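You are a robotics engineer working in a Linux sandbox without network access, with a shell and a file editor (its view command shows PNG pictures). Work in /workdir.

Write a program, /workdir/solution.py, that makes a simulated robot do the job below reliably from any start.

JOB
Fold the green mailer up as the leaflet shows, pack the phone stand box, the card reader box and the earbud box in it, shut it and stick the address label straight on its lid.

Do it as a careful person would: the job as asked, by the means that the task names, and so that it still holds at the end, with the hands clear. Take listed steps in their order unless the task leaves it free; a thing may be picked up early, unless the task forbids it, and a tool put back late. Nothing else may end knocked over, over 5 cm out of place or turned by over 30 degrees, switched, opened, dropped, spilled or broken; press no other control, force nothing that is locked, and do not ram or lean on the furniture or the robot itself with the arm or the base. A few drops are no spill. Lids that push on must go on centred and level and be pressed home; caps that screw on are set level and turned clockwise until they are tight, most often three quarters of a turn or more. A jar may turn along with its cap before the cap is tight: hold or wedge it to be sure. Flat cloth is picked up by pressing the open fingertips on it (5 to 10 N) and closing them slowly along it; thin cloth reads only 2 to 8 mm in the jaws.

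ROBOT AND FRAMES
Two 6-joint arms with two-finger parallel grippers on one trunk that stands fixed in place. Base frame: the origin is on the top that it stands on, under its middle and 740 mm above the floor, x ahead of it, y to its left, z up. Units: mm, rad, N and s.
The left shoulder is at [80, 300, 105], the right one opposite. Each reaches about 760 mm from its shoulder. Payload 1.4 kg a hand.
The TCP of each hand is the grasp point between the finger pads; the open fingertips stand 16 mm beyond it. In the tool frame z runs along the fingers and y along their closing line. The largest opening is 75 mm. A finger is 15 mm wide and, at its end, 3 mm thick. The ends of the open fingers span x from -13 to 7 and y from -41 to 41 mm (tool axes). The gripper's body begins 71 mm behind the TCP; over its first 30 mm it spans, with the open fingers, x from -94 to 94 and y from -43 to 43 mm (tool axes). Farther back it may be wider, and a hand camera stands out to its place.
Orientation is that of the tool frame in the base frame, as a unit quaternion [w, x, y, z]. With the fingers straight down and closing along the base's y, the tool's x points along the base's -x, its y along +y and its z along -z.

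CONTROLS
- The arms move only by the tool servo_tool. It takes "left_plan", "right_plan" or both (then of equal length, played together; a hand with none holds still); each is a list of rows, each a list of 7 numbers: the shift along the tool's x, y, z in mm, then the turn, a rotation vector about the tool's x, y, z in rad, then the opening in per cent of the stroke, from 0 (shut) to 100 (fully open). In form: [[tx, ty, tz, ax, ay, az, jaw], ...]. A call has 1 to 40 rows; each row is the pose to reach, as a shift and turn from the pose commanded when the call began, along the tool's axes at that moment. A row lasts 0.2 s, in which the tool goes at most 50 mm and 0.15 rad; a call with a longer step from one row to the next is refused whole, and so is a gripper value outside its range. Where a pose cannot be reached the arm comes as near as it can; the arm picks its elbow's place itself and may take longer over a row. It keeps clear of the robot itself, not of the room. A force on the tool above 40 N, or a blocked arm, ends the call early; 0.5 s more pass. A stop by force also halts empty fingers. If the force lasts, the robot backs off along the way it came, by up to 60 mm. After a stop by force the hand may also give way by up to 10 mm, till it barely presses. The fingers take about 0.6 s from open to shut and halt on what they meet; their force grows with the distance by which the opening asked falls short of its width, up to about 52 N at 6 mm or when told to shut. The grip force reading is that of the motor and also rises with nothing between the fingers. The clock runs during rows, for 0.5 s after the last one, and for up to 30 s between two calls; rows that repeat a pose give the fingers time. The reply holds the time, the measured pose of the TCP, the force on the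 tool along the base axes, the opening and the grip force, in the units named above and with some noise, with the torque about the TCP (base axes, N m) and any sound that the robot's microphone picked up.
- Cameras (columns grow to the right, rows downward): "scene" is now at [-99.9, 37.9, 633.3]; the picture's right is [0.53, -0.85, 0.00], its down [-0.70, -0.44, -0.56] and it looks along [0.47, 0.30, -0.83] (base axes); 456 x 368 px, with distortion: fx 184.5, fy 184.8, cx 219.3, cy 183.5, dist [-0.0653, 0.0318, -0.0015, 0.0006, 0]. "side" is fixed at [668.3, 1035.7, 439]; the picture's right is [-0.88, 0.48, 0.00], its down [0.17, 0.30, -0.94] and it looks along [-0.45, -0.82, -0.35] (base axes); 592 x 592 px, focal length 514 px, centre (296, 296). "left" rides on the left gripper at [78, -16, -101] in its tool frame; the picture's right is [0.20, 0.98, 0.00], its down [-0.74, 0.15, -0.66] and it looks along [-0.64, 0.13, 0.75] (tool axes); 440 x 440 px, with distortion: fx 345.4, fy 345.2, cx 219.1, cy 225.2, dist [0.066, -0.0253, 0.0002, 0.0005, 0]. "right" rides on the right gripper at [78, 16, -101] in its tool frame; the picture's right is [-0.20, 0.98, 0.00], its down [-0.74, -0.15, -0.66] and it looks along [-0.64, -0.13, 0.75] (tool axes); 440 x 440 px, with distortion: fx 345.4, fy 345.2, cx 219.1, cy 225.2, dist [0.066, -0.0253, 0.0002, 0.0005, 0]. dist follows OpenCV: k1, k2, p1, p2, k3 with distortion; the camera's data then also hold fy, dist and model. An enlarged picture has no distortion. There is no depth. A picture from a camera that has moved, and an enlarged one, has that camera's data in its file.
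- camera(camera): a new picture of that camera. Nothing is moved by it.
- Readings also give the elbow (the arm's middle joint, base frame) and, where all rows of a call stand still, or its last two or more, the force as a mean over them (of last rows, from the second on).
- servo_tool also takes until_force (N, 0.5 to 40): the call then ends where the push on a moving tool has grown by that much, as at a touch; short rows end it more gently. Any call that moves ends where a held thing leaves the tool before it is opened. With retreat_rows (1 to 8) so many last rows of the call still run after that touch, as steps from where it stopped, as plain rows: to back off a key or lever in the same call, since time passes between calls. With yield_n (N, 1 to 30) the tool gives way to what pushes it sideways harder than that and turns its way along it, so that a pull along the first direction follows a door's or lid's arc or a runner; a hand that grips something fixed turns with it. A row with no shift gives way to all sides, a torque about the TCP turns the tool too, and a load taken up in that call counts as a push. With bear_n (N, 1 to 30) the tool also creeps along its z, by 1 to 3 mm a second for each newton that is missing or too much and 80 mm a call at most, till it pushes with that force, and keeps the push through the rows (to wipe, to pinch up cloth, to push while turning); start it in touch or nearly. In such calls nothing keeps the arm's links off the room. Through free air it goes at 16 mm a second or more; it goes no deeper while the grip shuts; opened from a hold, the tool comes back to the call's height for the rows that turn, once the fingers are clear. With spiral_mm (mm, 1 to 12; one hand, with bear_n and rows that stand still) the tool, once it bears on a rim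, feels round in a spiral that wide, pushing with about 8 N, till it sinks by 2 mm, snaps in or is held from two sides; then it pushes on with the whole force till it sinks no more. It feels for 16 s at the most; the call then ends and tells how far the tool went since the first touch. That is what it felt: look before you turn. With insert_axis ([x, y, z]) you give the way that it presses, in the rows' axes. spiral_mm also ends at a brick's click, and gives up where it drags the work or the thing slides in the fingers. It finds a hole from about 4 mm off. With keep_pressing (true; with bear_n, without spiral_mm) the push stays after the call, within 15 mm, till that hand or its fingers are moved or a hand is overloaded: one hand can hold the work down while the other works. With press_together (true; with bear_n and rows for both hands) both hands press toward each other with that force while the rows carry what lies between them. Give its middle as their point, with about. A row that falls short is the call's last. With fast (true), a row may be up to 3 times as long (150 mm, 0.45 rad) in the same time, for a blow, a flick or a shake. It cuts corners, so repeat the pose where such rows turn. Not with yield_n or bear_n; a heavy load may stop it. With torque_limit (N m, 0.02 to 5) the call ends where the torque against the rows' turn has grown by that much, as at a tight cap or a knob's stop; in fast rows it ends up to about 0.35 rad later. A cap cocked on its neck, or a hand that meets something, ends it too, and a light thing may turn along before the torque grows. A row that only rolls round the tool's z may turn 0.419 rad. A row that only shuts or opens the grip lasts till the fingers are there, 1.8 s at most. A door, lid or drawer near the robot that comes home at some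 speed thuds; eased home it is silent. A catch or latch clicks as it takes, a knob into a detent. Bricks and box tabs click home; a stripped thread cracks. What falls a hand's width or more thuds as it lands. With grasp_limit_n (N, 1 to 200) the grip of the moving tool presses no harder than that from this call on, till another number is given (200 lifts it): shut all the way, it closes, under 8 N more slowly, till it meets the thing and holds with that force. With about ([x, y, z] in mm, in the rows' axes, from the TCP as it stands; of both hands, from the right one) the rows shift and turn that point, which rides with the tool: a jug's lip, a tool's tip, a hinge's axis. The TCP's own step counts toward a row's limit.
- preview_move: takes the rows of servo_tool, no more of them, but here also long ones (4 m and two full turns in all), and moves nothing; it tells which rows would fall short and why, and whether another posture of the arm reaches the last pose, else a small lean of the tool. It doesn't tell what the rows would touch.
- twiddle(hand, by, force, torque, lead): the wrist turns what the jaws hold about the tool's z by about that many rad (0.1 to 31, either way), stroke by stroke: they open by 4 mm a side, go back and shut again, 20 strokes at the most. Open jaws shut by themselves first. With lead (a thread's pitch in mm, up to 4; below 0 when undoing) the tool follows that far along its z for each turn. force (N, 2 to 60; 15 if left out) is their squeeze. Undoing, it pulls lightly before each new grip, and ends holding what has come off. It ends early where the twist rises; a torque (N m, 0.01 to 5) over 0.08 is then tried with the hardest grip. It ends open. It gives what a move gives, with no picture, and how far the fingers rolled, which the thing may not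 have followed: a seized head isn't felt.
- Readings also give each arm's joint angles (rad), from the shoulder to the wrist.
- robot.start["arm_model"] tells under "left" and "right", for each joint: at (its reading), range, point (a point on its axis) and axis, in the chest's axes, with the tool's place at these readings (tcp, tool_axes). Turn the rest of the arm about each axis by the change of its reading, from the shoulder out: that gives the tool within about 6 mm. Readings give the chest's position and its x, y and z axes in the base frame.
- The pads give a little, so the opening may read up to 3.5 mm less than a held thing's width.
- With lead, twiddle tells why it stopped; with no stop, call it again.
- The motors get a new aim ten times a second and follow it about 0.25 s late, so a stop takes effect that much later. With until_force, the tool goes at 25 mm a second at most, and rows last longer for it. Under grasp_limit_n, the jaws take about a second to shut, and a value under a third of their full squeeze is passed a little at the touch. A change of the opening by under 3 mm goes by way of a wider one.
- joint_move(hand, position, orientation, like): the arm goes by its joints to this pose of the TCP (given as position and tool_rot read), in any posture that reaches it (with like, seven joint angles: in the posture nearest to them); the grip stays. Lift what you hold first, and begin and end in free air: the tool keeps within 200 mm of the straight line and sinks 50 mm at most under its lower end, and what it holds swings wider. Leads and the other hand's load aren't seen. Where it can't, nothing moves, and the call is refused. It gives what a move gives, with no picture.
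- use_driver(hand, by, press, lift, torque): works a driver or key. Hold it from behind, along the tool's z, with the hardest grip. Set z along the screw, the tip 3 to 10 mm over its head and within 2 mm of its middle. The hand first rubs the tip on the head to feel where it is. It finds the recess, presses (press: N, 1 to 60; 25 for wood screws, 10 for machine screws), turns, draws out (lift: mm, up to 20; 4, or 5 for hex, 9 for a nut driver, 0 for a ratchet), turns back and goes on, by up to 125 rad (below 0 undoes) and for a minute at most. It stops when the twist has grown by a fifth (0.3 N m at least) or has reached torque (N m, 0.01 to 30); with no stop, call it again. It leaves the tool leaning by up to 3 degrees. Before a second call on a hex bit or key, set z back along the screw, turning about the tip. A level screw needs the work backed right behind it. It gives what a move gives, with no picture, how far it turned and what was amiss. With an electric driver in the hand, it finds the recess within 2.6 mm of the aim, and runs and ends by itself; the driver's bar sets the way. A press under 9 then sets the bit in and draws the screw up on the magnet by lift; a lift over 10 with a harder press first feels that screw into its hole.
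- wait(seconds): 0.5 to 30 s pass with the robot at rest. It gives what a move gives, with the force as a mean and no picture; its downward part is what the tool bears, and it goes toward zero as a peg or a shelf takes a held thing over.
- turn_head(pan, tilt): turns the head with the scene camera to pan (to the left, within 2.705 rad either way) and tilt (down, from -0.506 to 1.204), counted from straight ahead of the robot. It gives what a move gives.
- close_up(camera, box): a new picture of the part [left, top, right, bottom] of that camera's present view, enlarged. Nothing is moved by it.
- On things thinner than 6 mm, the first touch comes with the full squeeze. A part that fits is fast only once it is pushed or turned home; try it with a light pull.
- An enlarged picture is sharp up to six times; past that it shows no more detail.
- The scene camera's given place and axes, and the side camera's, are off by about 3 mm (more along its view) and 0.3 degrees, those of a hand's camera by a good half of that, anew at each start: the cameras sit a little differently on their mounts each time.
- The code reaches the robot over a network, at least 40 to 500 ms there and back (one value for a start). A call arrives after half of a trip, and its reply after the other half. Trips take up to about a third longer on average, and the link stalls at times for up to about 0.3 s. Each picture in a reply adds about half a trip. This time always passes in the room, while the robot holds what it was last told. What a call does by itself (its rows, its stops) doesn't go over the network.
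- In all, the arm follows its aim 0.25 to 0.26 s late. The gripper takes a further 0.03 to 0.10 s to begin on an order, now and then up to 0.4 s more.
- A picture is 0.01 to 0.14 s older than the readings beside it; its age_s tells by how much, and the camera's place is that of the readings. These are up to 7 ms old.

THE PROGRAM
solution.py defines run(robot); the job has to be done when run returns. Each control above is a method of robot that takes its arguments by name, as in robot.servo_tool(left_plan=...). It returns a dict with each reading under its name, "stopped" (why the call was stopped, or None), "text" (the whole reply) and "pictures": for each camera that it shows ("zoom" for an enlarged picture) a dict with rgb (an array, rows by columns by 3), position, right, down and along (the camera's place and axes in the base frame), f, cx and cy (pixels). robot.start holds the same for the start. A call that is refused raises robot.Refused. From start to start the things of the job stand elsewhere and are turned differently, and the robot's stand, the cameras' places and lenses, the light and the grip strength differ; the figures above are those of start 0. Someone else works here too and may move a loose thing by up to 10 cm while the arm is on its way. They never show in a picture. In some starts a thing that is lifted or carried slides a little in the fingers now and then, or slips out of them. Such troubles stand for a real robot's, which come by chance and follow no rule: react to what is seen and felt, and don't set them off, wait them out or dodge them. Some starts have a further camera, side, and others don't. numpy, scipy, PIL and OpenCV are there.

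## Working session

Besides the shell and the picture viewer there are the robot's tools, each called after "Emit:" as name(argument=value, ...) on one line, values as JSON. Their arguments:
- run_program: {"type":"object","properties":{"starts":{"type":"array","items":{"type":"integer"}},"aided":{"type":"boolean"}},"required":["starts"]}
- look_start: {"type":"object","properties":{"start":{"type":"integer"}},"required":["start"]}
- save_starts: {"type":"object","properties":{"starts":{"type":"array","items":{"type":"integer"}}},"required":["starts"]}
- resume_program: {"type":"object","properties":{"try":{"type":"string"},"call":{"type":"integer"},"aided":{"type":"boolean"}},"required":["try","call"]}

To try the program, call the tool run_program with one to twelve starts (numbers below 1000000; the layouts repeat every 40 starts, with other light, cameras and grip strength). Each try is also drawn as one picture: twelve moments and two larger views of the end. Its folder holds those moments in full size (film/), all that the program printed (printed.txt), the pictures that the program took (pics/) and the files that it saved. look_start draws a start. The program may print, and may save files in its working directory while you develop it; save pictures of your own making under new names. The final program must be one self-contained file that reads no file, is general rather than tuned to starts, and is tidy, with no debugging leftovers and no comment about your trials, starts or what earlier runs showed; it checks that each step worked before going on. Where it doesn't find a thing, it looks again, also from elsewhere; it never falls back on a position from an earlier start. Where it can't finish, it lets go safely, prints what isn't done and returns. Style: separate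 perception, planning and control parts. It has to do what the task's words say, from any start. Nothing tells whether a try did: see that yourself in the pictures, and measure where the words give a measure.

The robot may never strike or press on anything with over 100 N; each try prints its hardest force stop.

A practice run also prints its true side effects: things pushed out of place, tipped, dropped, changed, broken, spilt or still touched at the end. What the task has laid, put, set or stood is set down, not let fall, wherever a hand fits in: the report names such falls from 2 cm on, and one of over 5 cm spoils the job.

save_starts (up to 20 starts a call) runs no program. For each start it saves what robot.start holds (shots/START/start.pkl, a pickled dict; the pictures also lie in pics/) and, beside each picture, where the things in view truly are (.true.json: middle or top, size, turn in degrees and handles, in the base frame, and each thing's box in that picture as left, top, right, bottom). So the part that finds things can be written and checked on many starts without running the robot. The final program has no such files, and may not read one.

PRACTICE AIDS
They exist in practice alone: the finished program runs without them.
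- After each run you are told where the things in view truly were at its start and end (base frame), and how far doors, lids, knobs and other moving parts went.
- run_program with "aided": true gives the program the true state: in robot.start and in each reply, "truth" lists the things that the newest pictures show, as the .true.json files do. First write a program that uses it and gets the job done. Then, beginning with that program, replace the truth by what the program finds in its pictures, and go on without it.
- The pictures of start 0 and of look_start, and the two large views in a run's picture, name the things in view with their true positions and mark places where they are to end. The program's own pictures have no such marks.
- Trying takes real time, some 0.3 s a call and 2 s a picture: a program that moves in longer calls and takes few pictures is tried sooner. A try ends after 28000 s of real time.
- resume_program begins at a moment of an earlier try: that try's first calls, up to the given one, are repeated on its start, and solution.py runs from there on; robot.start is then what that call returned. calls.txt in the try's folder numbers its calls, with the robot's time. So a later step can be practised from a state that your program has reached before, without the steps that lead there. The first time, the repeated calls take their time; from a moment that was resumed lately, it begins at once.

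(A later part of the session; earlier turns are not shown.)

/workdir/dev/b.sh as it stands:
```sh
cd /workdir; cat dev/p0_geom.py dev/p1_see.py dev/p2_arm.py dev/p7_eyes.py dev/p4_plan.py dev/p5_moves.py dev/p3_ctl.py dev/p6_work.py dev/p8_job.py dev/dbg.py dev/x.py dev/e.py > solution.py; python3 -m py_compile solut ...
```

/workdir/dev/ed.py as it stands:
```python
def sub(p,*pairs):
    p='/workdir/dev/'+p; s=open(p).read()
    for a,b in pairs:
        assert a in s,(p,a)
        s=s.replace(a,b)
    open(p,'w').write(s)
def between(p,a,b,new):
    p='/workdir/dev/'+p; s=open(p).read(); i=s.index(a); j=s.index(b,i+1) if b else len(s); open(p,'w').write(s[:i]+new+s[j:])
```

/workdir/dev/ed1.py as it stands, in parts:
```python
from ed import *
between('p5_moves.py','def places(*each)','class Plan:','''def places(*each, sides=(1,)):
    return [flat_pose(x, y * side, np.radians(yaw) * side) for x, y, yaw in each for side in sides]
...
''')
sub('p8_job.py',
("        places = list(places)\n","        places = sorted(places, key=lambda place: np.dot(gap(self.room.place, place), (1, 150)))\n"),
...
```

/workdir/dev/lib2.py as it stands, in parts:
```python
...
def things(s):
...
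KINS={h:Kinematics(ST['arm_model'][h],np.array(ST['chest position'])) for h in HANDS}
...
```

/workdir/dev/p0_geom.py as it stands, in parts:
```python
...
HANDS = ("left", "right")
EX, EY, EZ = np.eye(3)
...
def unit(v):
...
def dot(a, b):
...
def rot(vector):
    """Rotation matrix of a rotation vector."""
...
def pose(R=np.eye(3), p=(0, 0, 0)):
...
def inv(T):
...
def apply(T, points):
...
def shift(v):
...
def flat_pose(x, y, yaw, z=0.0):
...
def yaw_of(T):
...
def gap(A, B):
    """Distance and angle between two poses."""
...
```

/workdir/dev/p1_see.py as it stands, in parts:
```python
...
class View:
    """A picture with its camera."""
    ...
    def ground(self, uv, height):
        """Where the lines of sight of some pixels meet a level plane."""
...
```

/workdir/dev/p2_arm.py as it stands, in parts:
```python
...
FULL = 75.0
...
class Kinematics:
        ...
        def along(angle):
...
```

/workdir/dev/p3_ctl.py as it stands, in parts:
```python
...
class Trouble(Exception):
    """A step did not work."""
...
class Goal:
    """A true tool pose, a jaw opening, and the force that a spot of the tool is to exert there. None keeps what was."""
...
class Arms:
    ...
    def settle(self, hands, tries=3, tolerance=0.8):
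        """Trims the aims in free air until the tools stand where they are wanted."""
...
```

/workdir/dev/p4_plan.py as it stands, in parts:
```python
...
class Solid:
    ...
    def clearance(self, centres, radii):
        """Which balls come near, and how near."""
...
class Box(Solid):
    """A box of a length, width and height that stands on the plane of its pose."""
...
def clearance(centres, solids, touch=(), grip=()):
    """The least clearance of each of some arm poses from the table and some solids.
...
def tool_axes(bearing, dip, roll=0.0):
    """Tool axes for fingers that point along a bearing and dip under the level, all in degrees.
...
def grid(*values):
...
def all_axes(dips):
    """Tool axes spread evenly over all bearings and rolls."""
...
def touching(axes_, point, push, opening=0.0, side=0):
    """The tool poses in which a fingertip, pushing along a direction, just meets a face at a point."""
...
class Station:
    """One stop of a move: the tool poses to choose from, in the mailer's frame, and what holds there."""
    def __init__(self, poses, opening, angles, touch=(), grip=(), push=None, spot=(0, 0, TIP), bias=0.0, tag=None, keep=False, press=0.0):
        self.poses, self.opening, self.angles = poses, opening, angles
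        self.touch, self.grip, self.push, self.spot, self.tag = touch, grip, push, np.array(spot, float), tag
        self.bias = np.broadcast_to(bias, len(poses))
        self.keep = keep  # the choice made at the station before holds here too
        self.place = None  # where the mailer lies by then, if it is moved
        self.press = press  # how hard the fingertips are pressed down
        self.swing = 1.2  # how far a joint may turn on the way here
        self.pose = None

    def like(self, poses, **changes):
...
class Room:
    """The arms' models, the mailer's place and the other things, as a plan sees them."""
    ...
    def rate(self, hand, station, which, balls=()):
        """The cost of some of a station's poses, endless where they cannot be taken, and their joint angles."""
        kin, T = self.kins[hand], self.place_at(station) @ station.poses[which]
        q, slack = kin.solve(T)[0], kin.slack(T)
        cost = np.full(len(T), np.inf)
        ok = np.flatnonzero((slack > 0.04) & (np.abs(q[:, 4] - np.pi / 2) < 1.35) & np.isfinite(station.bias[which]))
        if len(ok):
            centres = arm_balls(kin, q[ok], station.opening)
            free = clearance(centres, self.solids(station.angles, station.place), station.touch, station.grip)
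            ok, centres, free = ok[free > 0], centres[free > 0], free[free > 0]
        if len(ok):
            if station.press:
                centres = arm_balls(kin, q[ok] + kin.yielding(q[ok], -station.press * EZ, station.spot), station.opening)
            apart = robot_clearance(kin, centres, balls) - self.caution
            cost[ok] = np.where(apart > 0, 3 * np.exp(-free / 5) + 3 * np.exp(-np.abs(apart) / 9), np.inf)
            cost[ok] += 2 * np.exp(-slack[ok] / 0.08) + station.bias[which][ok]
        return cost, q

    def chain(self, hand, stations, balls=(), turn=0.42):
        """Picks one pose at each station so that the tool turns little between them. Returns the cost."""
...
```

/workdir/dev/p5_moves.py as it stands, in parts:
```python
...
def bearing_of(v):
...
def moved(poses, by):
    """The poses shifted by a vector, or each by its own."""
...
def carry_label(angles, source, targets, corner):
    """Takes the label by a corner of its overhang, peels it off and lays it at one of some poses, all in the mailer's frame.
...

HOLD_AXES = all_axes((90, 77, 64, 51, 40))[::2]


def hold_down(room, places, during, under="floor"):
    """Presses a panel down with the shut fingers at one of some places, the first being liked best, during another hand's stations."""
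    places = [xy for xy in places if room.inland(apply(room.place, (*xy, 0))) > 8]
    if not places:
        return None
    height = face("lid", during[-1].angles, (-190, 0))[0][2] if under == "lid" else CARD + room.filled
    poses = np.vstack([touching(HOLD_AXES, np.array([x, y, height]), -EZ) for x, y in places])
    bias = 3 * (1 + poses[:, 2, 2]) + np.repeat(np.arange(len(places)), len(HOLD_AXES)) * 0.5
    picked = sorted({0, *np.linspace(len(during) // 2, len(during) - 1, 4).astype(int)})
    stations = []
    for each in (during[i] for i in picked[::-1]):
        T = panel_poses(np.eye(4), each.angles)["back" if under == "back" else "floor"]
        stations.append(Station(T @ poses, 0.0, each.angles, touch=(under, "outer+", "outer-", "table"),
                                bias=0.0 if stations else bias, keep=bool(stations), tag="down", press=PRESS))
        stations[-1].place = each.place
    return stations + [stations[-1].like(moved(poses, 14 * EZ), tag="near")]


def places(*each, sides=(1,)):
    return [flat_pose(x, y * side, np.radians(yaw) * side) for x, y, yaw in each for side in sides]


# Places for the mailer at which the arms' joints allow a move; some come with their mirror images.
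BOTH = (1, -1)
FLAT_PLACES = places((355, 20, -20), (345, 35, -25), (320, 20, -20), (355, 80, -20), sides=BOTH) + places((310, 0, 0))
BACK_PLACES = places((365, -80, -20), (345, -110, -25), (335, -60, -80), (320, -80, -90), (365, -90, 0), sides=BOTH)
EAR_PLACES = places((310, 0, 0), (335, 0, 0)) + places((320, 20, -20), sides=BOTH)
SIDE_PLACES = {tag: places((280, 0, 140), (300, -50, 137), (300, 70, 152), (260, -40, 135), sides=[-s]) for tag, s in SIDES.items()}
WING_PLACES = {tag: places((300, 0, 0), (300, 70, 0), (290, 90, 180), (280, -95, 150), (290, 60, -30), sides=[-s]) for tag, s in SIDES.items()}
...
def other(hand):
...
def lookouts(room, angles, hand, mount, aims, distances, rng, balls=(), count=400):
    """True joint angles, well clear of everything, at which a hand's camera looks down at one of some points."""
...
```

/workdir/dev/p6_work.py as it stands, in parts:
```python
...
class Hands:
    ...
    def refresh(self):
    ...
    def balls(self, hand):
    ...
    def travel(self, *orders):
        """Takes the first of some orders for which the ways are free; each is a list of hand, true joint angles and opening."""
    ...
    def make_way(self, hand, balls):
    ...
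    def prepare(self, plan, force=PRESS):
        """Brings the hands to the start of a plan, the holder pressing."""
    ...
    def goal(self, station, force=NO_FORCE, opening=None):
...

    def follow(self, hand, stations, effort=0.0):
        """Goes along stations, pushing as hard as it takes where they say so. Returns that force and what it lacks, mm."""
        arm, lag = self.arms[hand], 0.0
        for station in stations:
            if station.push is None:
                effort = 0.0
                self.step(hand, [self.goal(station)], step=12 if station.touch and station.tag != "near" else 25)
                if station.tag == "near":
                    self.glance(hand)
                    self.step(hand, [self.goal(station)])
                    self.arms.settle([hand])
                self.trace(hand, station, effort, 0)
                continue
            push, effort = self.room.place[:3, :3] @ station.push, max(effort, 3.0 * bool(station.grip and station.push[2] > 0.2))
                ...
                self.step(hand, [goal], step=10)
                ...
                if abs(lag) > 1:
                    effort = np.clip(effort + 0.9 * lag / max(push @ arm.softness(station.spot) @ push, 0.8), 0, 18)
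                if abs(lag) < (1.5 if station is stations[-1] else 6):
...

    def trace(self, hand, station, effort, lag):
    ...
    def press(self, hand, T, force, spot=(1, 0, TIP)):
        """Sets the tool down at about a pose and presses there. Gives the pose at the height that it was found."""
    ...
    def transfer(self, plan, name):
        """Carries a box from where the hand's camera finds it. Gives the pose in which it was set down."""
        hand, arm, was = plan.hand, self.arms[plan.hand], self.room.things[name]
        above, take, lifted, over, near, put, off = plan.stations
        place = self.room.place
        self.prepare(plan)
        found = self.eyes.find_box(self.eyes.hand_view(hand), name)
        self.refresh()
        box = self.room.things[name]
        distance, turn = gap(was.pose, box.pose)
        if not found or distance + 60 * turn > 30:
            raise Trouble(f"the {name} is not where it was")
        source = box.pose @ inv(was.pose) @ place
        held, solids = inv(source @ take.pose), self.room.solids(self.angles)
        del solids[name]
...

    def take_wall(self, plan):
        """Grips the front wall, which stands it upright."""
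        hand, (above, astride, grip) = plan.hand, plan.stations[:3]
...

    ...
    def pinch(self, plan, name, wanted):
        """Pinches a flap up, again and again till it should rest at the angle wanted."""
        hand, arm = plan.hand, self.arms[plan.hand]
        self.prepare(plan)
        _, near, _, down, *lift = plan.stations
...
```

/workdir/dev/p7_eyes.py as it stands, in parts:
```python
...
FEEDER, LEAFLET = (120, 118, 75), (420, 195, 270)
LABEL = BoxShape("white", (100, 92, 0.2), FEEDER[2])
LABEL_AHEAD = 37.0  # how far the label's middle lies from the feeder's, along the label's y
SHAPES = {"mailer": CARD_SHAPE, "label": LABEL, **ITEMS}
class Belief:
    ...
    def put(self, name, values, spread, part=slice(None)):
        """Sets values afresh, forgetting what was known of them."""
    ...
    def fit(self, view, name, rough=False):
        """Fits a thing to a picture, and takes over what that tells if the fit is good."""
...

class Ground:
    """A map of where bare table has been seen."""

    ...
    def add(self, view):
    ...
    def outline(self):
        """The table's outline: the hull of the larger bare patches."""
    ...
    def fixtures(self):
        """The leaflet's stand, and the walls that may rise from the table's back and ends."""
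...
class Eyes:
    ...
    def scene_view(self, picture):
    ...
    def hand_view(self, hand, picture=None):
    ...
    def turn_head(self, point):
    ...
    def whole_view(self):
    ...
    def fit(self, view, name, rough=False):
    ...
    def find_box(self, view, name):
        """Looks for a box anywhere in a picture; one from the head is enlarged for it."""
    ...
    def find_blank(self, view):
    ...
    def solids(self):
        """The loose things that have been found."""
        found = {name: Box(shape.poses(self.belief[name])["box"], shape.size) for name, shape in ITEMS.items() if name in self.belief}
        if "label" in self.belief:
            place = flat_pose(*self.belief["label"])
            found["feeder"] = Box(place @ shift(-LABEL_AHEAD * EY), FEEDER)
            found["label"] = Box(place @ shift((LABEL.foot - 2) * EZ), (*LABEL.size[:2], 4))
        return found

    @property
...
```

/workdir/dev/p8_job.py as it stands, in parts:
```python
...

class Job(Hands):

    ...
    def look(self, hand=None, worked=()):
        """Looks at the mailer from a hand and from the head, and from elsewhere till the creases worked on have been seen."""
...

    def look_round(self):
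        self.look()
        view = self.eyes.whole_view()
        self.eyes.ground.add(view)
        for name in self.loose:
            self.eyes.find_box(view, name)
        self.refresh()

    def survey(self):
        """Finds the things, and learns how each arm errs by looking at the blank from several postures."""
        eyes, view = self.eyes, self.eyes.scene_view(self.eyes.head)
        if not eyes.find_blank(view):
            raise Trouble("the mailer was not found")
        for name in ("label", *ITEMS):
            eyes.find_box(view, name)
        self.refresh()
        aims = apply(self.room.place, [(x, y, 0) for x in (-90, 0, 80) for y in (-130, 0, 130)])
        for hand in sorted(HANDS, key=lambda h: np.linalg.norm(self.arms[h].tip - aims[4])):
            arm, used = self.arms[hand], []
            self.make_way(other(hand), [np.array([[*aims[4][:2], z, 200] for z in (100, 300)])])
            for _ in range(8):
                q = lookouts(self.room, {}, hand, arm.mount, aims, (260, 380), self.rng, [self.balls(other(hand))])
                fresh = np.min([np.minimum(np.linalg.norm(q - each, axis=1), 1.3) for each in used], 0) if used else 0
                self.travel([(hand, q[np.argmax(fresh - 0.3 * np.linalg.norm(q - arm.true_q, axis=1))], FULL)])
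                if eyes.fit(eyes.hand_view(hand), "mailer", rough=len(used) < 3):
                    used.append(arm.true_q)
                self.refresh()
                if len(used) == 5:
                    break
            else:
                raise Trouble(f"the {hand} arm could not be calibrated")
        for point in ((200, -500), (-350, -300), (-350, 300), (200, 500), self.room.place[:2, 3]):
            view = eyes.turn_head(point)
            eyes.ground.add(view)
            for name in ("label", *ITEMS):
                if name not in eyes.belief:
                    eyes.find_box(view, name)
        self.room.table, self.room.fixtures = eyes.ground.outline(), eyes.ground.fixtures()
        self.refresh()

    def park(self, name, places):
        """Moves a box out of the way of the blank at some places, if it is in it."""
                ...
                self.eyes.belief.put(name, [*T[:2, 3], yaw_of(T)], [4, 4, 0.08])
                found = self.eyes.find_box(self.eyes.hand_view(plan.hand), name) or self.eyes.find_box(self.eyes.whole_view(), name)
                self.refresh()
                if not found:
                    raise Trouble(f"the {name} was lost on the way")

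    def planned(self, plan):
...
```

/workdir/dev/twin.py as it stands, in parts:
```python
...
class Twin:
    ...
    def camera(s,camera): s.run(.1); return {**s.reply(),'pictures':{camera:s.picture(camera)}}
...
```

View /workdir/m.png

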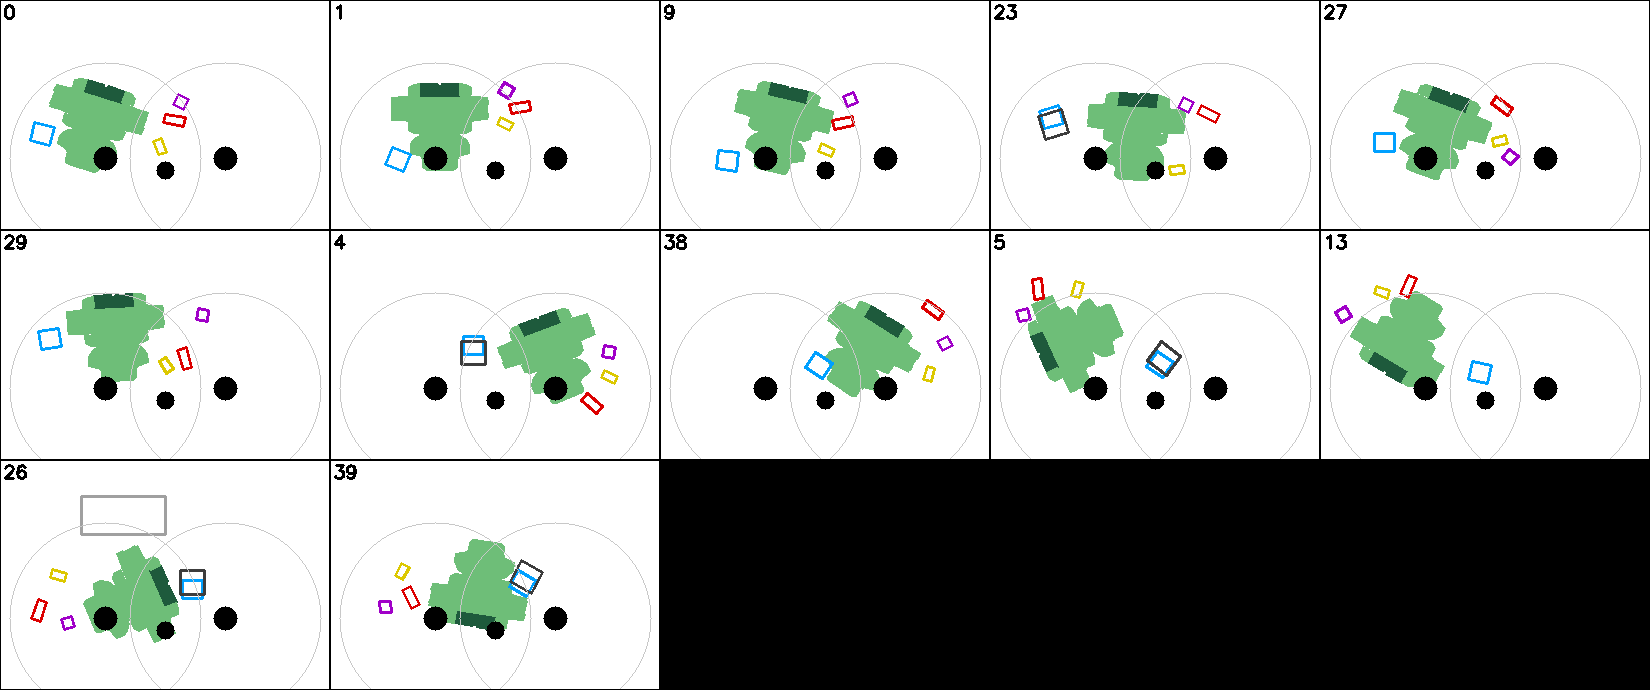

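```bash
cd /workdir; ls -la --time-style=full-iso runs/058_start25/ck_* | awk '{print $7,$9}' | sort | cut -c1-8,19-; ls -la --time-style=full-iso runs/058_start25/log.txt runs/058_start21/log.txt | awk '{print $7,$9}'; grep -c see runs/058_start25/log.txt; grep see runs/058_start25/log.txt | grep -o '[0-9.]*s' | tr -d s | awk '{s+=$1} END {print s, NR}'; tail -5 runs/058_start25/calls.txt | cut -c1-200; awk '{print $3}' runs/058_start25/calls.txt | sort | uniq -c | sort -rn | head; nproc; free -g
```

```text
00:42:23 runs/058_start25/ck_survey_71.7.pkl
00:43:29 runs/058_start25/ck_park_phon_117.5.pkl
00:44:09 runs/058_start25/ck_park_card_143.8.pkl
00:44:56 runs/058_start25/ck_park_earb_177.7.pkl
00:47:08 runs/058_start25/ck_pf_235.0.pkl
00:48:22 runs/058_start25/ck_slide_265.0.pkl
00:51:02 runs/058_start25/ck_pi-_332.7.pkl
00:52:14 runs/058_start25/ck_pi+_364.5.pkl
00:54:14 runs/058_start25/ck_bend_408.5.pkl
00:57:23 runs/058_start25/ck_crease_469.9.pkl
00:59:41 runs/058_start25/ck_back_559.6.pkl
01:01:42 runs/058_start25/ck_front_ear-_628.0.pkl
01:04:20 runs/058_start25/ck_back_ear-_700.4.pkl
01:05:50 runs/058_start25/ck_front_ear+_757.8.pkl
01:07:30 runs/058_start25/ck_back_ear+_801.0.pkl
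01:08:53 runs/058_start25/ck_curl-_847.9.pkl
01:10:40 runs/058_start25/ck_curl+_897.9.pkl
01:14:57 runs/058_start25/ck_turn-_990.1.pkl
00:59:10.458996356 runs/058_start21/log.txt
01:17:57.212004572 runs/058_start25/log.txt
7
0 15
534 1063.4 s servo_tool
535 1064.6 s servo_tool
536 1065.5 s servo_tool
537 1066.7 s servo_tool
538 1068.3 s servo_tool
    538 s
2
               total        used        free      shared  buff/cache   available
Mem:               3           0           3           0           0           3
Swap:              0           0           0
```

```bash
cd /workdir; sed -n 1,200p dev/p2_arm.py; cat dev/dbg.py
```

```text
# ----------------------------------------------------------------------------
# The arms' model. Joint vectors and poses may be stacked along leading axes.
# ----------------------------------------------------------------------------

JOINTS = [0, 1, 3, 4, 5, 6]
TIP = 16.0
FULL = 75.0
STIFFNESS = np.array([250, 450, 450, 25, 25, 20.0])  # N m for each rad that a joint is held off its aim
# Sections of a finger, from its tip back: z, least x, thickness.
FINGER = np.array([(TIP, -5, 3), (-5, -24, 7), (-30, -46, 16), (-42, -61, 21), (-54, -94, 25), (-66, -94, 25)])


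def finger_points(opening, side):
    """Corner points of one finger in the tool frame, section by section."""
    return np.array([[(x, side * (opening / 2 + t), z) for x in (back, 7) for t in (0, thick)] for z, back, thick in FINGER])


class Kinematics:
    """The chain as the readings give it, and the errors by which the true arm departs from it."""

    UPPER, FORE, CRANK, WRIST, HAND, ASIDE = 264.0, 245.0, 60.0, 74.0, 166.2, 44.0
    # Spread of: joint offsets, sag per N m, play with the last turn, play with gravity, camera shift and turn,
    # base shift and tilt, and of what is left over, which holds only near one posture.
    SPREAD = np.concatenate([[.013, .013, .016, .045, .03, .045], [1e-5, .002, .002, .012, .015, .01], [.002] * 6,
                             [1e-5, 1e-5, 1e-5, .005, .004, .006], [1.5] * 3, [.003] * 3, [2] * 3, [.008, .012], [.0015] * 3, [.003] * 3])
    LOCAL = slice(35, None)

    def __init__(self, model, chest):
        self.rest = np.array(model["at"])[JOINTS]
        self.low, self.high = np.array(model["range"])[JOINTS].T
        self.base = np.array([*(np.array(model["point"][0]) + chest)[:2], model["point"][1][2] + chest[2]])
        self.side = np.sign(self.base[1])
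        self.adopt(np.zeros(len(self.SPREAD)))

    def adopt(self, errors):
        self.errors, self.frame = errors, self.frame_for(errors)

    def frame_for(self, errors):
        """How the whole arm is displaced: so that the joints' offsets leave the tool about where it is read at rest."""
        ends = self.as_read(self.rest + np.outer((0, 1), errors[:6]))[:, :3, 3]
        return shift(errors[30:33] + ends[0] - ends[1]) @ turn_about(self.base, [*errors[33:35], 0])

    def chain(self, q):
        """The true tool's pose, and each joint's place and axis."""
        T, places, turns = self.plain_chain(q)
        return self.frame @ T, apply(self.frame, places), turns @ self.frame[:3, :3].T

    def as_read(self, q):
        return self.plain_chain(q)[0]

    def plain_chain(self, q):
        q = np.asarray(q, float)
        a, b, c, d, e, f = np.moveaxis(q[..., None], -2, 0)
        out = np.cos(a) * EX - self.side * np.sin(a) * EY
        across = np.cross(EZ, out)

        def along(angle):
            return np.sin(angle) * out + np.cos(angle) * EZ

        under = along(b + c + d + np.pi / 2)
        shoulder = self.base + 20 * out
        elbow = shoulder + self.UPPER * along(b)
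        wrist = elbow + self.FORE * along(b + c) - self.CRANK * along(b + c + np.pi / 2)
        centre = wrist + self.WRIST * along(b + c + d)
        z = np.sin(e) * along(b + c + d) - self.side * np.cos(e) * across
        x = np.cos(f) * under - self.side * np.sin(f) * np.cross(z, under)
        T = np.zeros(q.shape[:-1] + (4, 4))
        T[..., :3, :] = np.stack([x, np.cross(z, x), z, centre + self.HAND * z + self.ASIDE * x], -1)
        T[..., 3, 3] = 1
        places = np.stack([self.base + 0 * out, shoulder, elbow, wrist, centre, centre], -2)
        return T, places, np.stack([0 * out - self.side * EZ, across, across, across, -self.side * under, -self.side * z], -2)

    def forward(self, q):
        return self.chain(q)[0]

    def solve(self, T):
        """The true joint angles that give a tool pose, and by how many mm it lies beyond reach."""
        T = inv(self.frame) @ T
        x, z = T[..., :3, 0], T[..., :3, 2]
        centre = T[..., :3, 3] - self.HAND * z - self.ASIDE * x - self.base
        heading = np.arctan2(centre[..., 1], centre[..., 0])
        out = np.stack([np.cos(heading), np.sin(heading), 0 * heading], -1)
        pitch = np.arctan2(dot(z, out), z[..., 2]) % (2 * np.pi)
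        under = np.cos(pitch)[..., None] * out - np.sin(pitch)[..., None] * EZ
        r = dot(centre, out) - 20 - self.WRIST * np.sin(pitch)
        h = centre[..., 2] - self.WRIST * np.cos(pitch)
        fore, span = np.hypot(self.FORE, self.CRANK), np.hypot(r, h)
        bend = np.arccos(np.clip((span ** 2 - self.UPPER ** 2 - fore ** 2) / (2 * self.UPPER * fore), -1, 1))
        b = np.arctan2(r, h) - np.arctan2(fore * np.sin(bend), self.UPPER + fore * np.cos(bend))
        c = bend + np.arctan2(self.CRANK, self.FORE)
        e = np.arccos(np.clip(-self.side * dot(z, np.cross(EZ, out)), -1, 1))
        f = np.arctan2(-self.side * dot(x, np.cross(z, under)), dot(x, under))
        return np.stack([-self.side * heading, b, c, pitch - b - c, e, f], -1), span - self.UPPER - fore

    def levers(self, q, spot):
        """How a spot of the tool moves with each joint, mm for each rad."""
        T, places, turns = self.chain(q)
        return np.cross(turns, (T[..., :3, :] @ np.r_[spot, 1])[..., None, :] - places)

    def yielding(self, q, force, spot):
        """How far the soft joints give when a spot of the tool exerts a force."""
        return self.levers(q, spot) @ force / 1000 / STIFFNESS

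    def gravity(self, q):
        """Rough torque of the arm's weight on each joint, N m."""
        T, places, turns = self.plain_chain(q)
        masses = np.array([0, 1.2, 1.0, 0.45, 0.35, 0.7])
        centres = places.copy()
        centres[..., 1:3, :] = (places[..., 1:3, :] + places[..., 2:4, :]) / 2
        centres[..., 3, :] = places[..., 4, :]
        centres[..., 5, :] = T[..., :3, :] @ np.array([-38, 0, -90, 1])
        beyond = np.cumsum(masses[::-1])[::-1, None]
        lever = np.cumsum((centres * masses[:, None])[..., ::-1, :], -2)[..., ::-1, :] - beyond * places
        return 9.81e-3 * (turns[..., 1] * lever[..., 0] - turns[..., 0] * lever[..., 1])

    def departure(self, q, heading=0.0, errors=None):
        """True joint angles less the read ones; heading tells which way each joint last turned."""
        e = self.errors if errors is None else errors
        load = self.gravity(q)
        return e[:6] + e[6:12] * load + e[12:18] * heading + e[18:24] * np.tanh(load / 0.03) + e[self.LOCAL]

    def true_pose(self, q, heading=0.0):
        return self.forward(q + self.departure(q, heading))

    def inverse(self, T):
        """The joint readings that put the true tool at T, or as near as the joints' ranges allow."""
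        true = self.solve(T)[0]
        return np.clip(true - self.departure(true - self.errors[:6]), self.low, self.high)

    def slack(self, T):
        """How far a pose lies within the joints' ranges and the arm's reach, rad."""
        true, beyond = self.solve(T)
        q = true - self.errors[:6]
        return np.minimum(np.minimum(q - self.low, self.high - q).min(-1), -(beyond + 8) / 100)
import pickle, json, glob, time
np.set_printoptions(precision=2, suppress=True, linewidth=200)
def draw(view,camera,poses,k=1):
    im=(255*(view.rgb[:,:,::-1]/255.)**0.7).astype(np.uint8).copy()
    if k!=1: im=cv2.resize(im,None,fx=k,fy=k,interpolation=cv2.INTER_CUBIC)
    for n,T in poses.items():
        z=CARD if apply(inv(T),camera[:3,3])[2]>1.5 else 0
        for a,b in PANELS[n].cuts:
            P=np.linspace([*a,z],[*b,z],max(2,int(np.linalg.norm(a-b)/2))); P=apply(T,P)
            hid=CARD_SHAPE.hides(poses,camera[:3,3],P,np.array([list(PANELS).index(n)]*len(P)))
            for (u,v),hd in zip((view.project(P,camera)+0.5)*k-0.5,hid):
                if not hd and 0<=u<im.shape[1]-1 and 0<=v<im.shape[0]-1: im[int(round(v)),int(round(u))]=(0,0,255)
    return im
def true_place(truth):
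    T={t['name'].replace('green mailer ',''):t for t in truth}; m=T['green mailer']
    ref={'front wall':(HALF_X,0),'back wall':(-HALF_X,0),'left outer wall':(0,-HALF_Y),'right outer wall':(0,HALF_Y)}
    A=[(0,0)];B=[m['centre'][:2]]
    for k,v in ref.items():
        if k in T: A.append(v);B.append(T[k]['pivot'][:2])
    y0=np.radians(m['yaw']-90); A=np.array(A,float);B=np.array(B,float)
    if len(A)>2:
        a=A-A.mean(0);b=B-B.mean(0); y=np.arctan2((a[:,0]*b[:,1]-a[:,1]*b[:,0]).sum(),(a*b).sum()); y0+=np.clip(wrap(y-y0),-.009,.009)
    R=rot(EZ*y0); t=B.mean(0)-R[:2,:2]@A.mean(0); return pose(R,[*t,0])
def montage(ims,cols,f='/workdir/m.png'):
    H=max(i.shape[0] for i in ims); W=max(i.shape[1] for i in ims)
    out=np.zeros((H*((len(ims)+cols-1)//cols),W*min(cols,len(ims)),3),np.uint8)
    for i,im in enumerate(ims): out[i//cols*H:i//cols*H+im.shape[0],i%cols*W:i%cols*W+im.shape[1]]=im
    cv2.imwrite(f,out)
class Pk(pickle.Pickler):
    def persistent_id(s,o): return o.__name__ if isinstance(o,type) and globals().get(o.__name__) is o and o.__module__==Pk.__module__ else None
class Un(pickle.Unpickler):
    def persistent_load(s,n): return globals()[n]
def dump(o,f):
    with open(f,'wb') as h: Pk(h).dump(o)
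def undump(f): return Un(open(f,'rb')).load()
```

```bash
cd /workdir; cat dev/t48.py | head -30; cat > dev/t72.py <<'E'
from lib2 import *
def label_of(s):
    T=things(s); l=T['address label']; y=np.radians(l['yaw']+180)
    return flat_pose(*l['centre'][:2],y)
if __name__=='__main__':
  for s in range(40):
    T=things(s)
    if 'address label' not in T: print(s,'none'); continue
    L=label_of(s); r=Room(KINS,np.eye(4),{'feeder':Box(L@shift(-LABEL_AHEAD*EY),FEEDER),'label':Box(L@shift(73*EZ),(100,92,4))})
    r.solids=lambda a,p=None,r=r:r.things
    o=[]
    for h in HANDS:
        st=carry_label({},L@shift(75*EZ),[np.eye(4)],1)[:5]; c=r.chain(h,st)
        if np.isfinite(c):
            P=inv(L)@st[2].pose; o.append('%s %.1f b%.0f d%.0f'%(h[0],c,bearing_of(P[:3,2])+90,np.degrees(np.arcsin(-P[2,2]))))
    print(s,np.round(L[:2,3]).astype(int),'faces %.0f'%bearing_of(L[:3,1]),o)
E
cd dev; python3 t72.py
```

```text
from lib2 import *
from multiprocessing import Pool
SHUT={n:90 for n in CARD_SHAPE.creases}
PL=eval(sys.argv[1])
def f(s):
    T=things(s); room=room_of(s); 
    if 'address label' not in T: return '%d none'%s
    l=np.array(T['address label']['centre'][:2]); a=np.radians(T['address label']['yaw']-90); d=np.array([np.cos(a),np.sin(a)])
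    if 'label feeder' in T: assert d@(l-T['label feeder']['centre'][:2])>30
    pass; place=flat_pose(*l,np.arctan2(d[1],d[0])-np.pi/2)
    room.things={'feeder':Box(place@shift(-LABEL_AHEAD*EY),FEEDER),'label':Box(place@shift(73*EZ),(100,92,4))}
    o='%2d (%d,%d) out%4.0f '%(s,*l,np.degrees(np.arctan2(d[1],d[0])))
    room.place=flat_pose(900,0,0)
    st=carry_label(SHUT,inv(room.place)@place@shift(75*EZ),[np.eye(4)],1)[:5]
    o+='take '+' '.join('%s%.1f'%(h[0],room.chain(h,st)) for h in HANDS)+' | '
    for p in PL:
        room.place=flat_pose(p[0],p[1],np.radians(p[2]))
        if room.card_clearance(room.place,SHUT)<5: o+=' clash     '; continue
        pl=plan_label(room,SHUT,place)
        if pl:
            G=inv(place)@room.place@pl.stations[1].pose
            o+=' %s%.1f      '%(pl.hand[0],pl.cost)
        else: o+=' -         '
    return o
for o in Pool(2).imap(f,range(40)): print(o,flush=True)
0 [181 617] faces -14 ['l 0.3 b-46 d27']
1 [ 56 488] faces -22 ['r 0.4 b-41 d9']
2 [ 13 563] faces -26 ['l 0.6 b0 d58']
3 [187 533] faces -1 ['l 0.8 b-76 d15']
4 [275 111] faces 0 ['l 0.8 b76 d15', 'r 0.5 b-61 d29']
5 [180 -21] faces 144 ['l 0.3 b-24 d34', 'r 0.7 b58 d41']
6 [233 142] faces 2 ['l 0.9 b73 d25', 'r 0.4 b-56 d22']
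7 [109 530] faces 3 ['l 0.9 b-58 d41']
8 [156 555] faces -18 ['l 0.5 b-41 d40']
9 [ 48 491] faces -7 ['r 0.7 b-51 d8']
10 [128 480] faces -22 ['r 0.4 b-40 d-0']
11 [151  89] faces 105 ['l 0.3 b-15 d47']
12 [212 585] faces -24 ['l 0.3 b-46 d27']
13 [141  28] faces 168 []
14 [183 612] faces 4 ['l 0.5 b-61 d29']
15 [308 531] faces -34 ['l 0.4 b-46 d27']
16 [145 -31] faces 96 ['l 0.2 b0 d36']
17 [109 602] faces 24 ['l 0.7 b-69 d22']
18 [263 490] faces -39 ['l 0.5 b-51 d35', 'r 0.7 b-51 d8']
19 [259 563] faces -37 ['l 0.3 b-36 d31']
20 [105 597] faces -38 ['l 0.4 b0 d36']
21 [137 562] faces -27 ['l 0.6 b-29 d44']
22 [156 536] faces -33 ['l 1.4 b-29 d44']
23 [266 519] faces 16 []
24 [193 537] faces 2 ['l 0.8 b-76 d15']
25 [118 618] faces 30 ['l 0.8 b-76 d15']
26 [ 204 -135] faces 180 ['l 0.3 b-29 d44', 'r 0.5 b0 d58']
27 [140 504] faces -1 []
28 [205 549] faces 0 ['l 0.7 b-69 d22']
29 [308 577] faces 8 []
30 [ 61 491] faces 3 ['r 1.5 b-61 d6']
31 [ 60 512] faces 8 []
32 [ 90 629] faces 35 ['l 0.8 b-76 d15']
33 [147  31] faces 130 ['l 0.3 b-15 d47']
34 [ 284 -154] faces -162 ['l 0.2 b-22 d22', 'r 0.3 b15 d47']
35 [158 526] faces 4 ['l 0.9 b-73 d25']
36 [192 110] faces 16 ['l 0.5 b56 d22', 'r 0.5 b-65 d17']
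37 [141  -1] faces 162 ['l 0.9 b-66 d33']
38 [174  32] faces -34 ['r 0.2 b-22 d22']
39 [ 235 -136] faces 151 ['l 0.2 b12 d35', 'r 0.4 b29 d44']
```

```bash
cd /workdir/dev; cat > e1.py <<'E'
from ed import *
sub('p4_plan.py',
("""        self.press = press  # how hard""","""        self.things = {}  # the things that have been moved by then
        self.press = press  # how hard"""),
("""            free = clearance(centres, self.solids(station.angles, station.place), station.touch, station.grip)""",
"""            free = clearance(centres, {**self.solids(station.angles, station.place), **station.things}, station.touch, station.grip)"""))
sub('p7_eyes.py',
("""        if "label" in self.belief:
            place = flat_pose(*self.belief["label"])
            found["feeder"] = Box(place @ shift(-LABEL_AHEAD * EY), FEEDER)
            found["label"] = Box(place @ shift((LABEL.foot - 2) * EZ), (*LABEL.size[:2], 4))
        return found
""","""        return {**found, **feeder_solids(flat_pose(*self.belief["label"]) @ shift(-LABEL_AHEAD * EY))} if "label" in self.belief else found
"""),
("""class Ground:
""",'''def feeder_solids(place):
    return {"feeder": Box(place, FEEDER), "label": Box(place @ shift((0, LABEL_AHEAD, LABEL.foot - 2)), (*LABEL.size[:2], 4))}


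class Ground:
'''))
sub('p5_moves.py',
("""HOLD_AXES = all_axes((90, 77, 64, 51, 40))[::2]
""",'''HOLD_AXES = all_axes((90, 77, 64, 51, 40))[::2]


def drag(room, angles, name, by):
    """Draws a box over the table by a shift, with the shut fingertips on its top."""
    box, back = room.things[name], inv(room.place)
    poses = touching(HOLD_AXES, apply(back @ box.pose, box.size[2] * EZ), -EZ)
    first = Station(moved(poses, 25 * EZ), 0.0, angles, touch=(name,), bias=3 * (1 + poses[:, 2, 2]), tag="above")
    ways = np.linspace((0, 0, 0), by, 2 + int(np.linalg.norm(by) / 50))
    return [first] + [first.like(moved(poses, back[:3, :3] @ way), things={name: Box(shift(way) @ box.pose, box.size)}) for way in (*ways, by + 25 * EZ)]


def shove(room, angles, side, path):
    """Pushes the feeder through some places, with both open fingertips on one of its four sides."""
    tilt, dip, flip = grid(np.radians((-30, -15, 0, 15, 30)), (20, 35, 50, 62, 74, 85), (0, 180))
    turned = np.array([rot(EX * a) for a in tilt]) @ tool_axes(0, dip, flip)
    poses, stations = touching(turned, np.array([-FEEDER[side % 2] / 2, 0, 30]), EX, FULL), []
    for place, short in ((path[0], 20), *((place, 0) for place in path), (path[-1], 20)):
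        T = inv(room.place) @ place @ flat_pose(0, 0, side * np.pi / 2)
        stations.append(Station(T @ moved(poses, -short * EX), FULL, angles, touch=("feeder",), push=None if short else T[:3, 0],
                                bias=3 * tilt ** 2 + (dip / 60) ** 2, keep=bool(stations)))
        stations[-1].things = feeder_solids(place)
    return stations


def shove_path(place, side, distance, drift, turn):
    """The places that the feeder passes when pushed on a side: it may drift sideways, and turn by so many rad a mm."""
    count, face = 1 + int(distance / 35), rot(EZ * side * np.pi / 2)
    step = pose(rot(EZ * turn * distance / count), face @ rot(EZ * turn * distance / count / 2) @ [1, drift, 0] * distance / count)
    return [place @ np.linalg.matrix_power(step, i) for i in range(count + 1)]
'''))
sub('p6_work.py',
("""    def follow(self, hand, stations, effort=0.0):
        \"\"\"Goes along stations, pushing as hard as it takes where they say so. Returns that force and what it lacks, mm.\"\"\"
        arm, lag = self.arms[hand], 0.0
""","""    def follow(self, hand, stations, most=18.0):
        \"\"\"Goes along stations, pushing as hard as it takes where they say so. Returns that force and what it lacks, mm.\"\"\"
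        arm, effort, lag = self.arms[hand], 0.0, 0.0
"""),
("push, 0.8), 0, 18)","push, 0.8), 0, most)"),
("""    def take_wall(self, plan):
""",'''    def find_again(self, hand, name):
        """Finds a box with a hand's camera. Gives how it lies moved from where it was thought to be."""
        was = flat_pose(*self.eyes.belief[name])
        found = self.eyes.find_box(self.eyes.hand_view(hand), name)
        self.refresh()
        now = flat_pose(*self.eyes.belief[name])
        if not found or np.dot(gap(was, now), (1, 60)) > 30:
            raise Trouble(f"the {name} is not where it was")
        return now @ inv(was)

    def drag(self, plan, name):
        """Draws a box along with the fingertips on its top."""
        hand, (_, down, *along, off) = plan.hand, plan.stations
        self.prepare(plan)
        start = shift(apply(self.find_again(hand, name), self.room.things[name].middle) - self.room.things[name].middle) @ self.room.place
        self.step(hand, [Goal(shift(12 * EZ) @ start @ down.pose)])
        self.arms.settle([hand], tolerance=2)
        start = self.press(hand, start @ down.pose, 7) @ inv(down.pose)
        pull = 3 * unit((start @ along[-1].pose - start @ down.pose)[:3, 3])
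        self.step(hand, [Goal(start @ each.pose, force=pull - 7 * EZ) for each in along], step=12, hold=1)
        self.trace(hand, along[-1], 0, 0)
        self.step(hand, [Goal(start @ along[-1].pose), Goal(start @ off.pose)], step=12)
        self.eyes.belief.put(name, [*off.things[name].pose[:2, 3], yaw_of(off.things[name].pose)], [12, 12, 0.3])

    def shove(self, plan):
        """Pushes the feeder along."""
        hand, (_, *pushes, off) = plan.hand, plan.stations
        self.prepare(plan)
        self.arms.settle([hand], tolerance=2)
        self.follow(hand, pushes, 28)
        self.step(hand, [self.goal(pushes[-1]), self.goal(off)], step=10)
        self.eyes.belief.put("label", [*off.things["label"].pose[:2, 3], yaw_of(off.things["label"].pose)], [10, 10, 0.15])

    def take_wall(self, plan):
'''),
("""        hand, arm, was = plan.hand, self.arms[plan.hand], self.room.things[name]
""","""        hand, arm = plan.hand, self.arms[plan.hand]
"""),
("""        found = self.eyes.find_box(self.eyes.hand_view(hand), name)
        self.refresh()
        box = self.room.things[name]
        distance, turn = gap(was.pose, box.pose)
        if not found or distance + 60 * turn > 30:
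            raise Trouble(f"the {name} is not where it was")
        source = box.pose @ inv(was.pose) @ place
""","""        source, box = self.find_again(hand, name) @ place, self.room.things[name]
"""))
between('p8_job.py','    def look_round(self):','    def park(self',
'''    def look_round(self):
        self.look()
        view = self.eyes.whole_view()
        self.eyes.ground.add(view)
        for name in self.loose:
            self.eyes.find_box(view, name)
        self.refresh()

    def scan(self, names):
        """Turns the head all round to map the table and to find some things. Gives those that it did not see."""
        for point in SCAN:
            view = self.eyes.turn_head(point)
            self.eyes.ground.add(view)
            names = [name for name in names if not self.eyes.find_box(view, name)]
        self.room.table, self.room.fixtures = self.eyes.ground.outline(), self.eyes.ground.fixtures()
        if "label" not in self.eyes.belief:
            self.room.fixtures["unseen feeder"] = Box(flat_pose(450, 0, 0), (600, 2000, FEEDER[2]))
        self.refresh()
        return names

    def search(self, names):
        """Scans till some things are found, moving the arms in between, since they hide much of the table."""
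        elbows = {hand: [] for hand in HANDS}
        for _ in range(4):
            names = self.scan(names)
            if not names:
                return
            for hand in HANDS:
                elbows[hand].append(self.balls(hand)[-5:-4] + [0, 0, 0, 30])
                self.make_way(hand, elbows[hand])
        raise Trouble(f"the {names[0]} was not found")

    def locate(self, name, hand=None):
        """Finds a thing that should be near where it was: from a hand, else from the head with the arms out of its sight."""
        eyes, point = self.eyes, np.r_[self.eyes.belief[name][:2], SHAPES[name].foot]
        if not (hand and eyes.find_box(eyes.hand_view(hand), name) or eyes.find_box(eyes.turn_head(point), name)):
            self.refresh()
            for each in HANDS:
                self.make_way(each, [np.c_[np.linspace(point, View(eyes.head).pose[:3, 3], 12), np.linspace(70, 10, 12)]])
            if not eyes.find_box(eyes.whole_view(), name):
                self.search([name])
        self.refresh()

    def survey(self):
        """Finds the things, and learns how each arm errs by looking at the blank from several postures."""
        eyes = self.eyes
        if not (eyes.find_blank(eyes.scene_view(eyes.head)) or any(eyes.find_blank(eyes.turn_head(point)) for point in SCAN)):
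            raise Trouble("the mailer was not found")
        view = eyes.scene_view(eyes.head)
        missing = self.scan([name for name in self.loose if not eyes.find_box(view, name)])
        aims = apply(self.room.place, [(x, y, 0) for x in (-90, 0, 80) for y in (-130, 0, 130)])
        for hand in sorted(HANDS, key=lambda h: np.linalg.norm(self.arms[h].tip - aims[4])):
            arm, used = self.arms[hand], []
            self.make_way(other(hand), [np.array([[*aims[4][:2], z, 200] for z in (100, 300)])])
            for _ in range(8):
                q = lookouts(self.room, {}, hand, arm.mount, aims, (260, 380), self.rng, [self.balls(other(hand))])
                if len(q):
                    fresh = np.min([np.minimum(np.linalg.norm(q - each, axis=1), 1.3) for each in used], 0) if used else 0
                    self.travel(*[[(hand, each, FULL)] for each in q[np.argsort(0.3 * np.linalg.norm(q - arm.true_q, axis=1) - fresh)[:3]]])
                    if eyes.fit(eyes.hand_view(hand), "mailer", rough=len(used) < 3):
                        used.append(arm.true_q)
                    self.refresh()
                if len(used) == 5:
                    break
            print("  calibrated", hand, len(used))
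        self.search(missing)

''')
sub('p8_job.py',("class Job(Hands):","SCAN = ((-350, 300), (200, 500), (450, 0), (200, -500), (-350, -300))  # points that the head turns to, to see all round\n\n\nclass Job(Hands):"),
("""                found = self.eyes.find_box(self.eyes.hand_view(plan.hand), name) or self.eyes.find_box(self.eyes.whole_view(), name)
                self.refresh()
                if not found:
                    raise Trouble(f"the {name} was lost on the way")
""","""                self.locate(name, plan.hand)
"""))
E
python3 e1.py; grep -n "follow(" p6_work.py p8_job.py | cut -c1-120; ls /workdir/runs/058_start25/ | head -40 | tr '\n' ' '; grep -n "DONE" /workdir/runs/058_start25/log.txt | tail -4 | cut -c1-250; tail -25 /workdir/runs/058_start25/log.txt | cut -c1-220
```

```text
p6_work.py:132:    def follow(self, hand, stations, most=18.0):
p6_work.py:228:        self.follow(hand, pushes, 28)
p6_work.py:237:        self.follow(hand, [astride])
p6_work.py:298:        self.follow(hand, [near])
p6_work.py:345:        effort, lag = self.follow(plan.hand, plan.stations[1:])
p6_work.py:363:        self.follow(hand, [astride])
p6_work.py:381:        self.follow(hand, [near])
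p6_work.py:432:        self.follow(hand, rolling)
calls.txt ck_back_559.6.pkl ck_back_ear+_801.0.pkl ck_back_ear-_700.4.pkl ck_bend_408.5.pkl ck_crease_469.9.pkl ck_curl+_897.9.pkl ck_curl-_847.9.pkl ck_front_ear+_757.8.pkl ck_front_ear-_628.0.pkl ck_park_card_143.8.pkl ck_park_earb_177.7.pkl ck_park_phon_117.5.pkl ck_pf_235.0.pkl ck_pi+_364.5.pkl ck_pi-_332.7.pkl ck_slide_265.0.pkl ck_survey_71.7.pkl ck_turn-_990.1.pkl film film.png log.txt pics printed.txt s01_side.png s02_side.png s03_side.png s04_side.png s05_side.png s06_side.png s07_side.png s08_side.png s09_side.png s10_side.png s11_side.png s12_side.png s13_side.png s14_side.png s15_side.png s16_side.png 138:DONE back ear+ call 369 t=801 [317.   1.] -5 front=78 back=73 fe+=59 be+=87 inner+=23 fe-=86 be-=89 inner-=21
153:DONE curl- call 397 t=848 [317.   0.] -5 front=74 back=68 fe+=59 be+=87 inner+=23 fe-=87 be-=89 outer-=55 top-=4 inner-=23
168:DONE curl+ call 423 t=898 [318.   0.] -5 front=74 back=68 fe+=78 be+=87 outer+=55 inner+=26 fe-=87 be-=89 outer-=55 top-=4 inner-=23
198:DONE turn- call 501 t=990 [291.  70.] -30 front=90 back=69 fe+=87 be+=87 outer+=57 inner+=25 fe-=87 be-=89 outer-=51 top-=4 inner-=23
DONE turn- call 501 t=990 [291.  70.] -30 front=90 back=69 fe+=87 be+=87 outer+=57 inner+=25 fe-=87 be-=89 outer-=51 top-=4 inner-=23
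PLAN left 0.1 b90 d78 -> b90 d78 
  astride [60  1 30] e [-2  1  2] f0 l0.0 w29.9 g0 [-1  0  2] M[ 2 -1] y-1 t0 
  grip [63  1 29] e [2 1 1] f0 l0.0 w2.1 g57 [ 3 -2  4] M[1 0] y-1 t0 
  slide [  22 -106   29] e [ -39 -106    1] f0 l0.0 w1.8 g57 [ 6 -3  4] M[ 56 -53] y-28 t0 back=72
PLAN left 2.1 b90 d35 -> b0 d90 hold [-1. 20.]b-131 d64
  feel -0.6
  near [  14 -176   99] e [ 0  0 -1] f0 l0.0 w37.2 g0 [2 1 1] M[-1  2] y1 t0 
   [  16 -161  103] e [ 2 -1  0] f0 l1.0 w37.2 g0 [ 1 -2 -1] M[-1  2] y1 t0 
   [  17 -116  109] e [3 1 0] f1 l-0.8 w54.6 g0 [ 1 -3 -1] M[-1  2] y1 t0 outer-=74 top-=5 inner-=25
   [ 17 -79  93] e [ 3 -1 -2] f1 l-1.2 w64.6 g0 [-2 -1  1] M[-1  2] y1 t0 fe-=90 be-=91 outer-=90 top-=12 inner-=40
   [ 16 -57  70] e [2 0 1] f0 l1.3 w64.6 g0 [ 1 -4  0] M[-1  2] y1 t0 fe-=90 be-=95 outer-=90 top-=41 inner-=55
   [ 15 -54  56] e [1 3 4] f1 l4.9 w55.2 g1 [ 1 -3  2] M[-1  2] y1 t0 fe-=90 be-=94 outer-=90 top-=39 inner-=73
   [ 15 -60  46] e [1 2 7] f3 l6.4 w44.5 g7 [-4 -6 15] M[-1  2] y1 t0 fe-=100 be-=93 outer-=91 top-=28 inner-=97
lock_side: stopped in row 1 (left hand): the held thing left the tool; the commanded pose is now the measured one
Traceback (most recent call last):
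  File "solution.py", line 2136, in follow
    self.step(hand, [goal], step=10)
    ~~~~~~~~~^^^^^^^^^^^^^^^^^^^^^^^
  File "solution.py", line 2118, in step
    self.check(self.arms.move(paths, **options))
    ~~~~~~~~~~^^^^^^^^^^^^^^^^^^^^^^^^^^^^^^^^^^
  File "solution.py", line 2033, in check
    raise Trouble(why)
<run_path>.Trouble: stopped in row 1 (left hand): the held thing left the tool; the commanded pose is now the measured one
```

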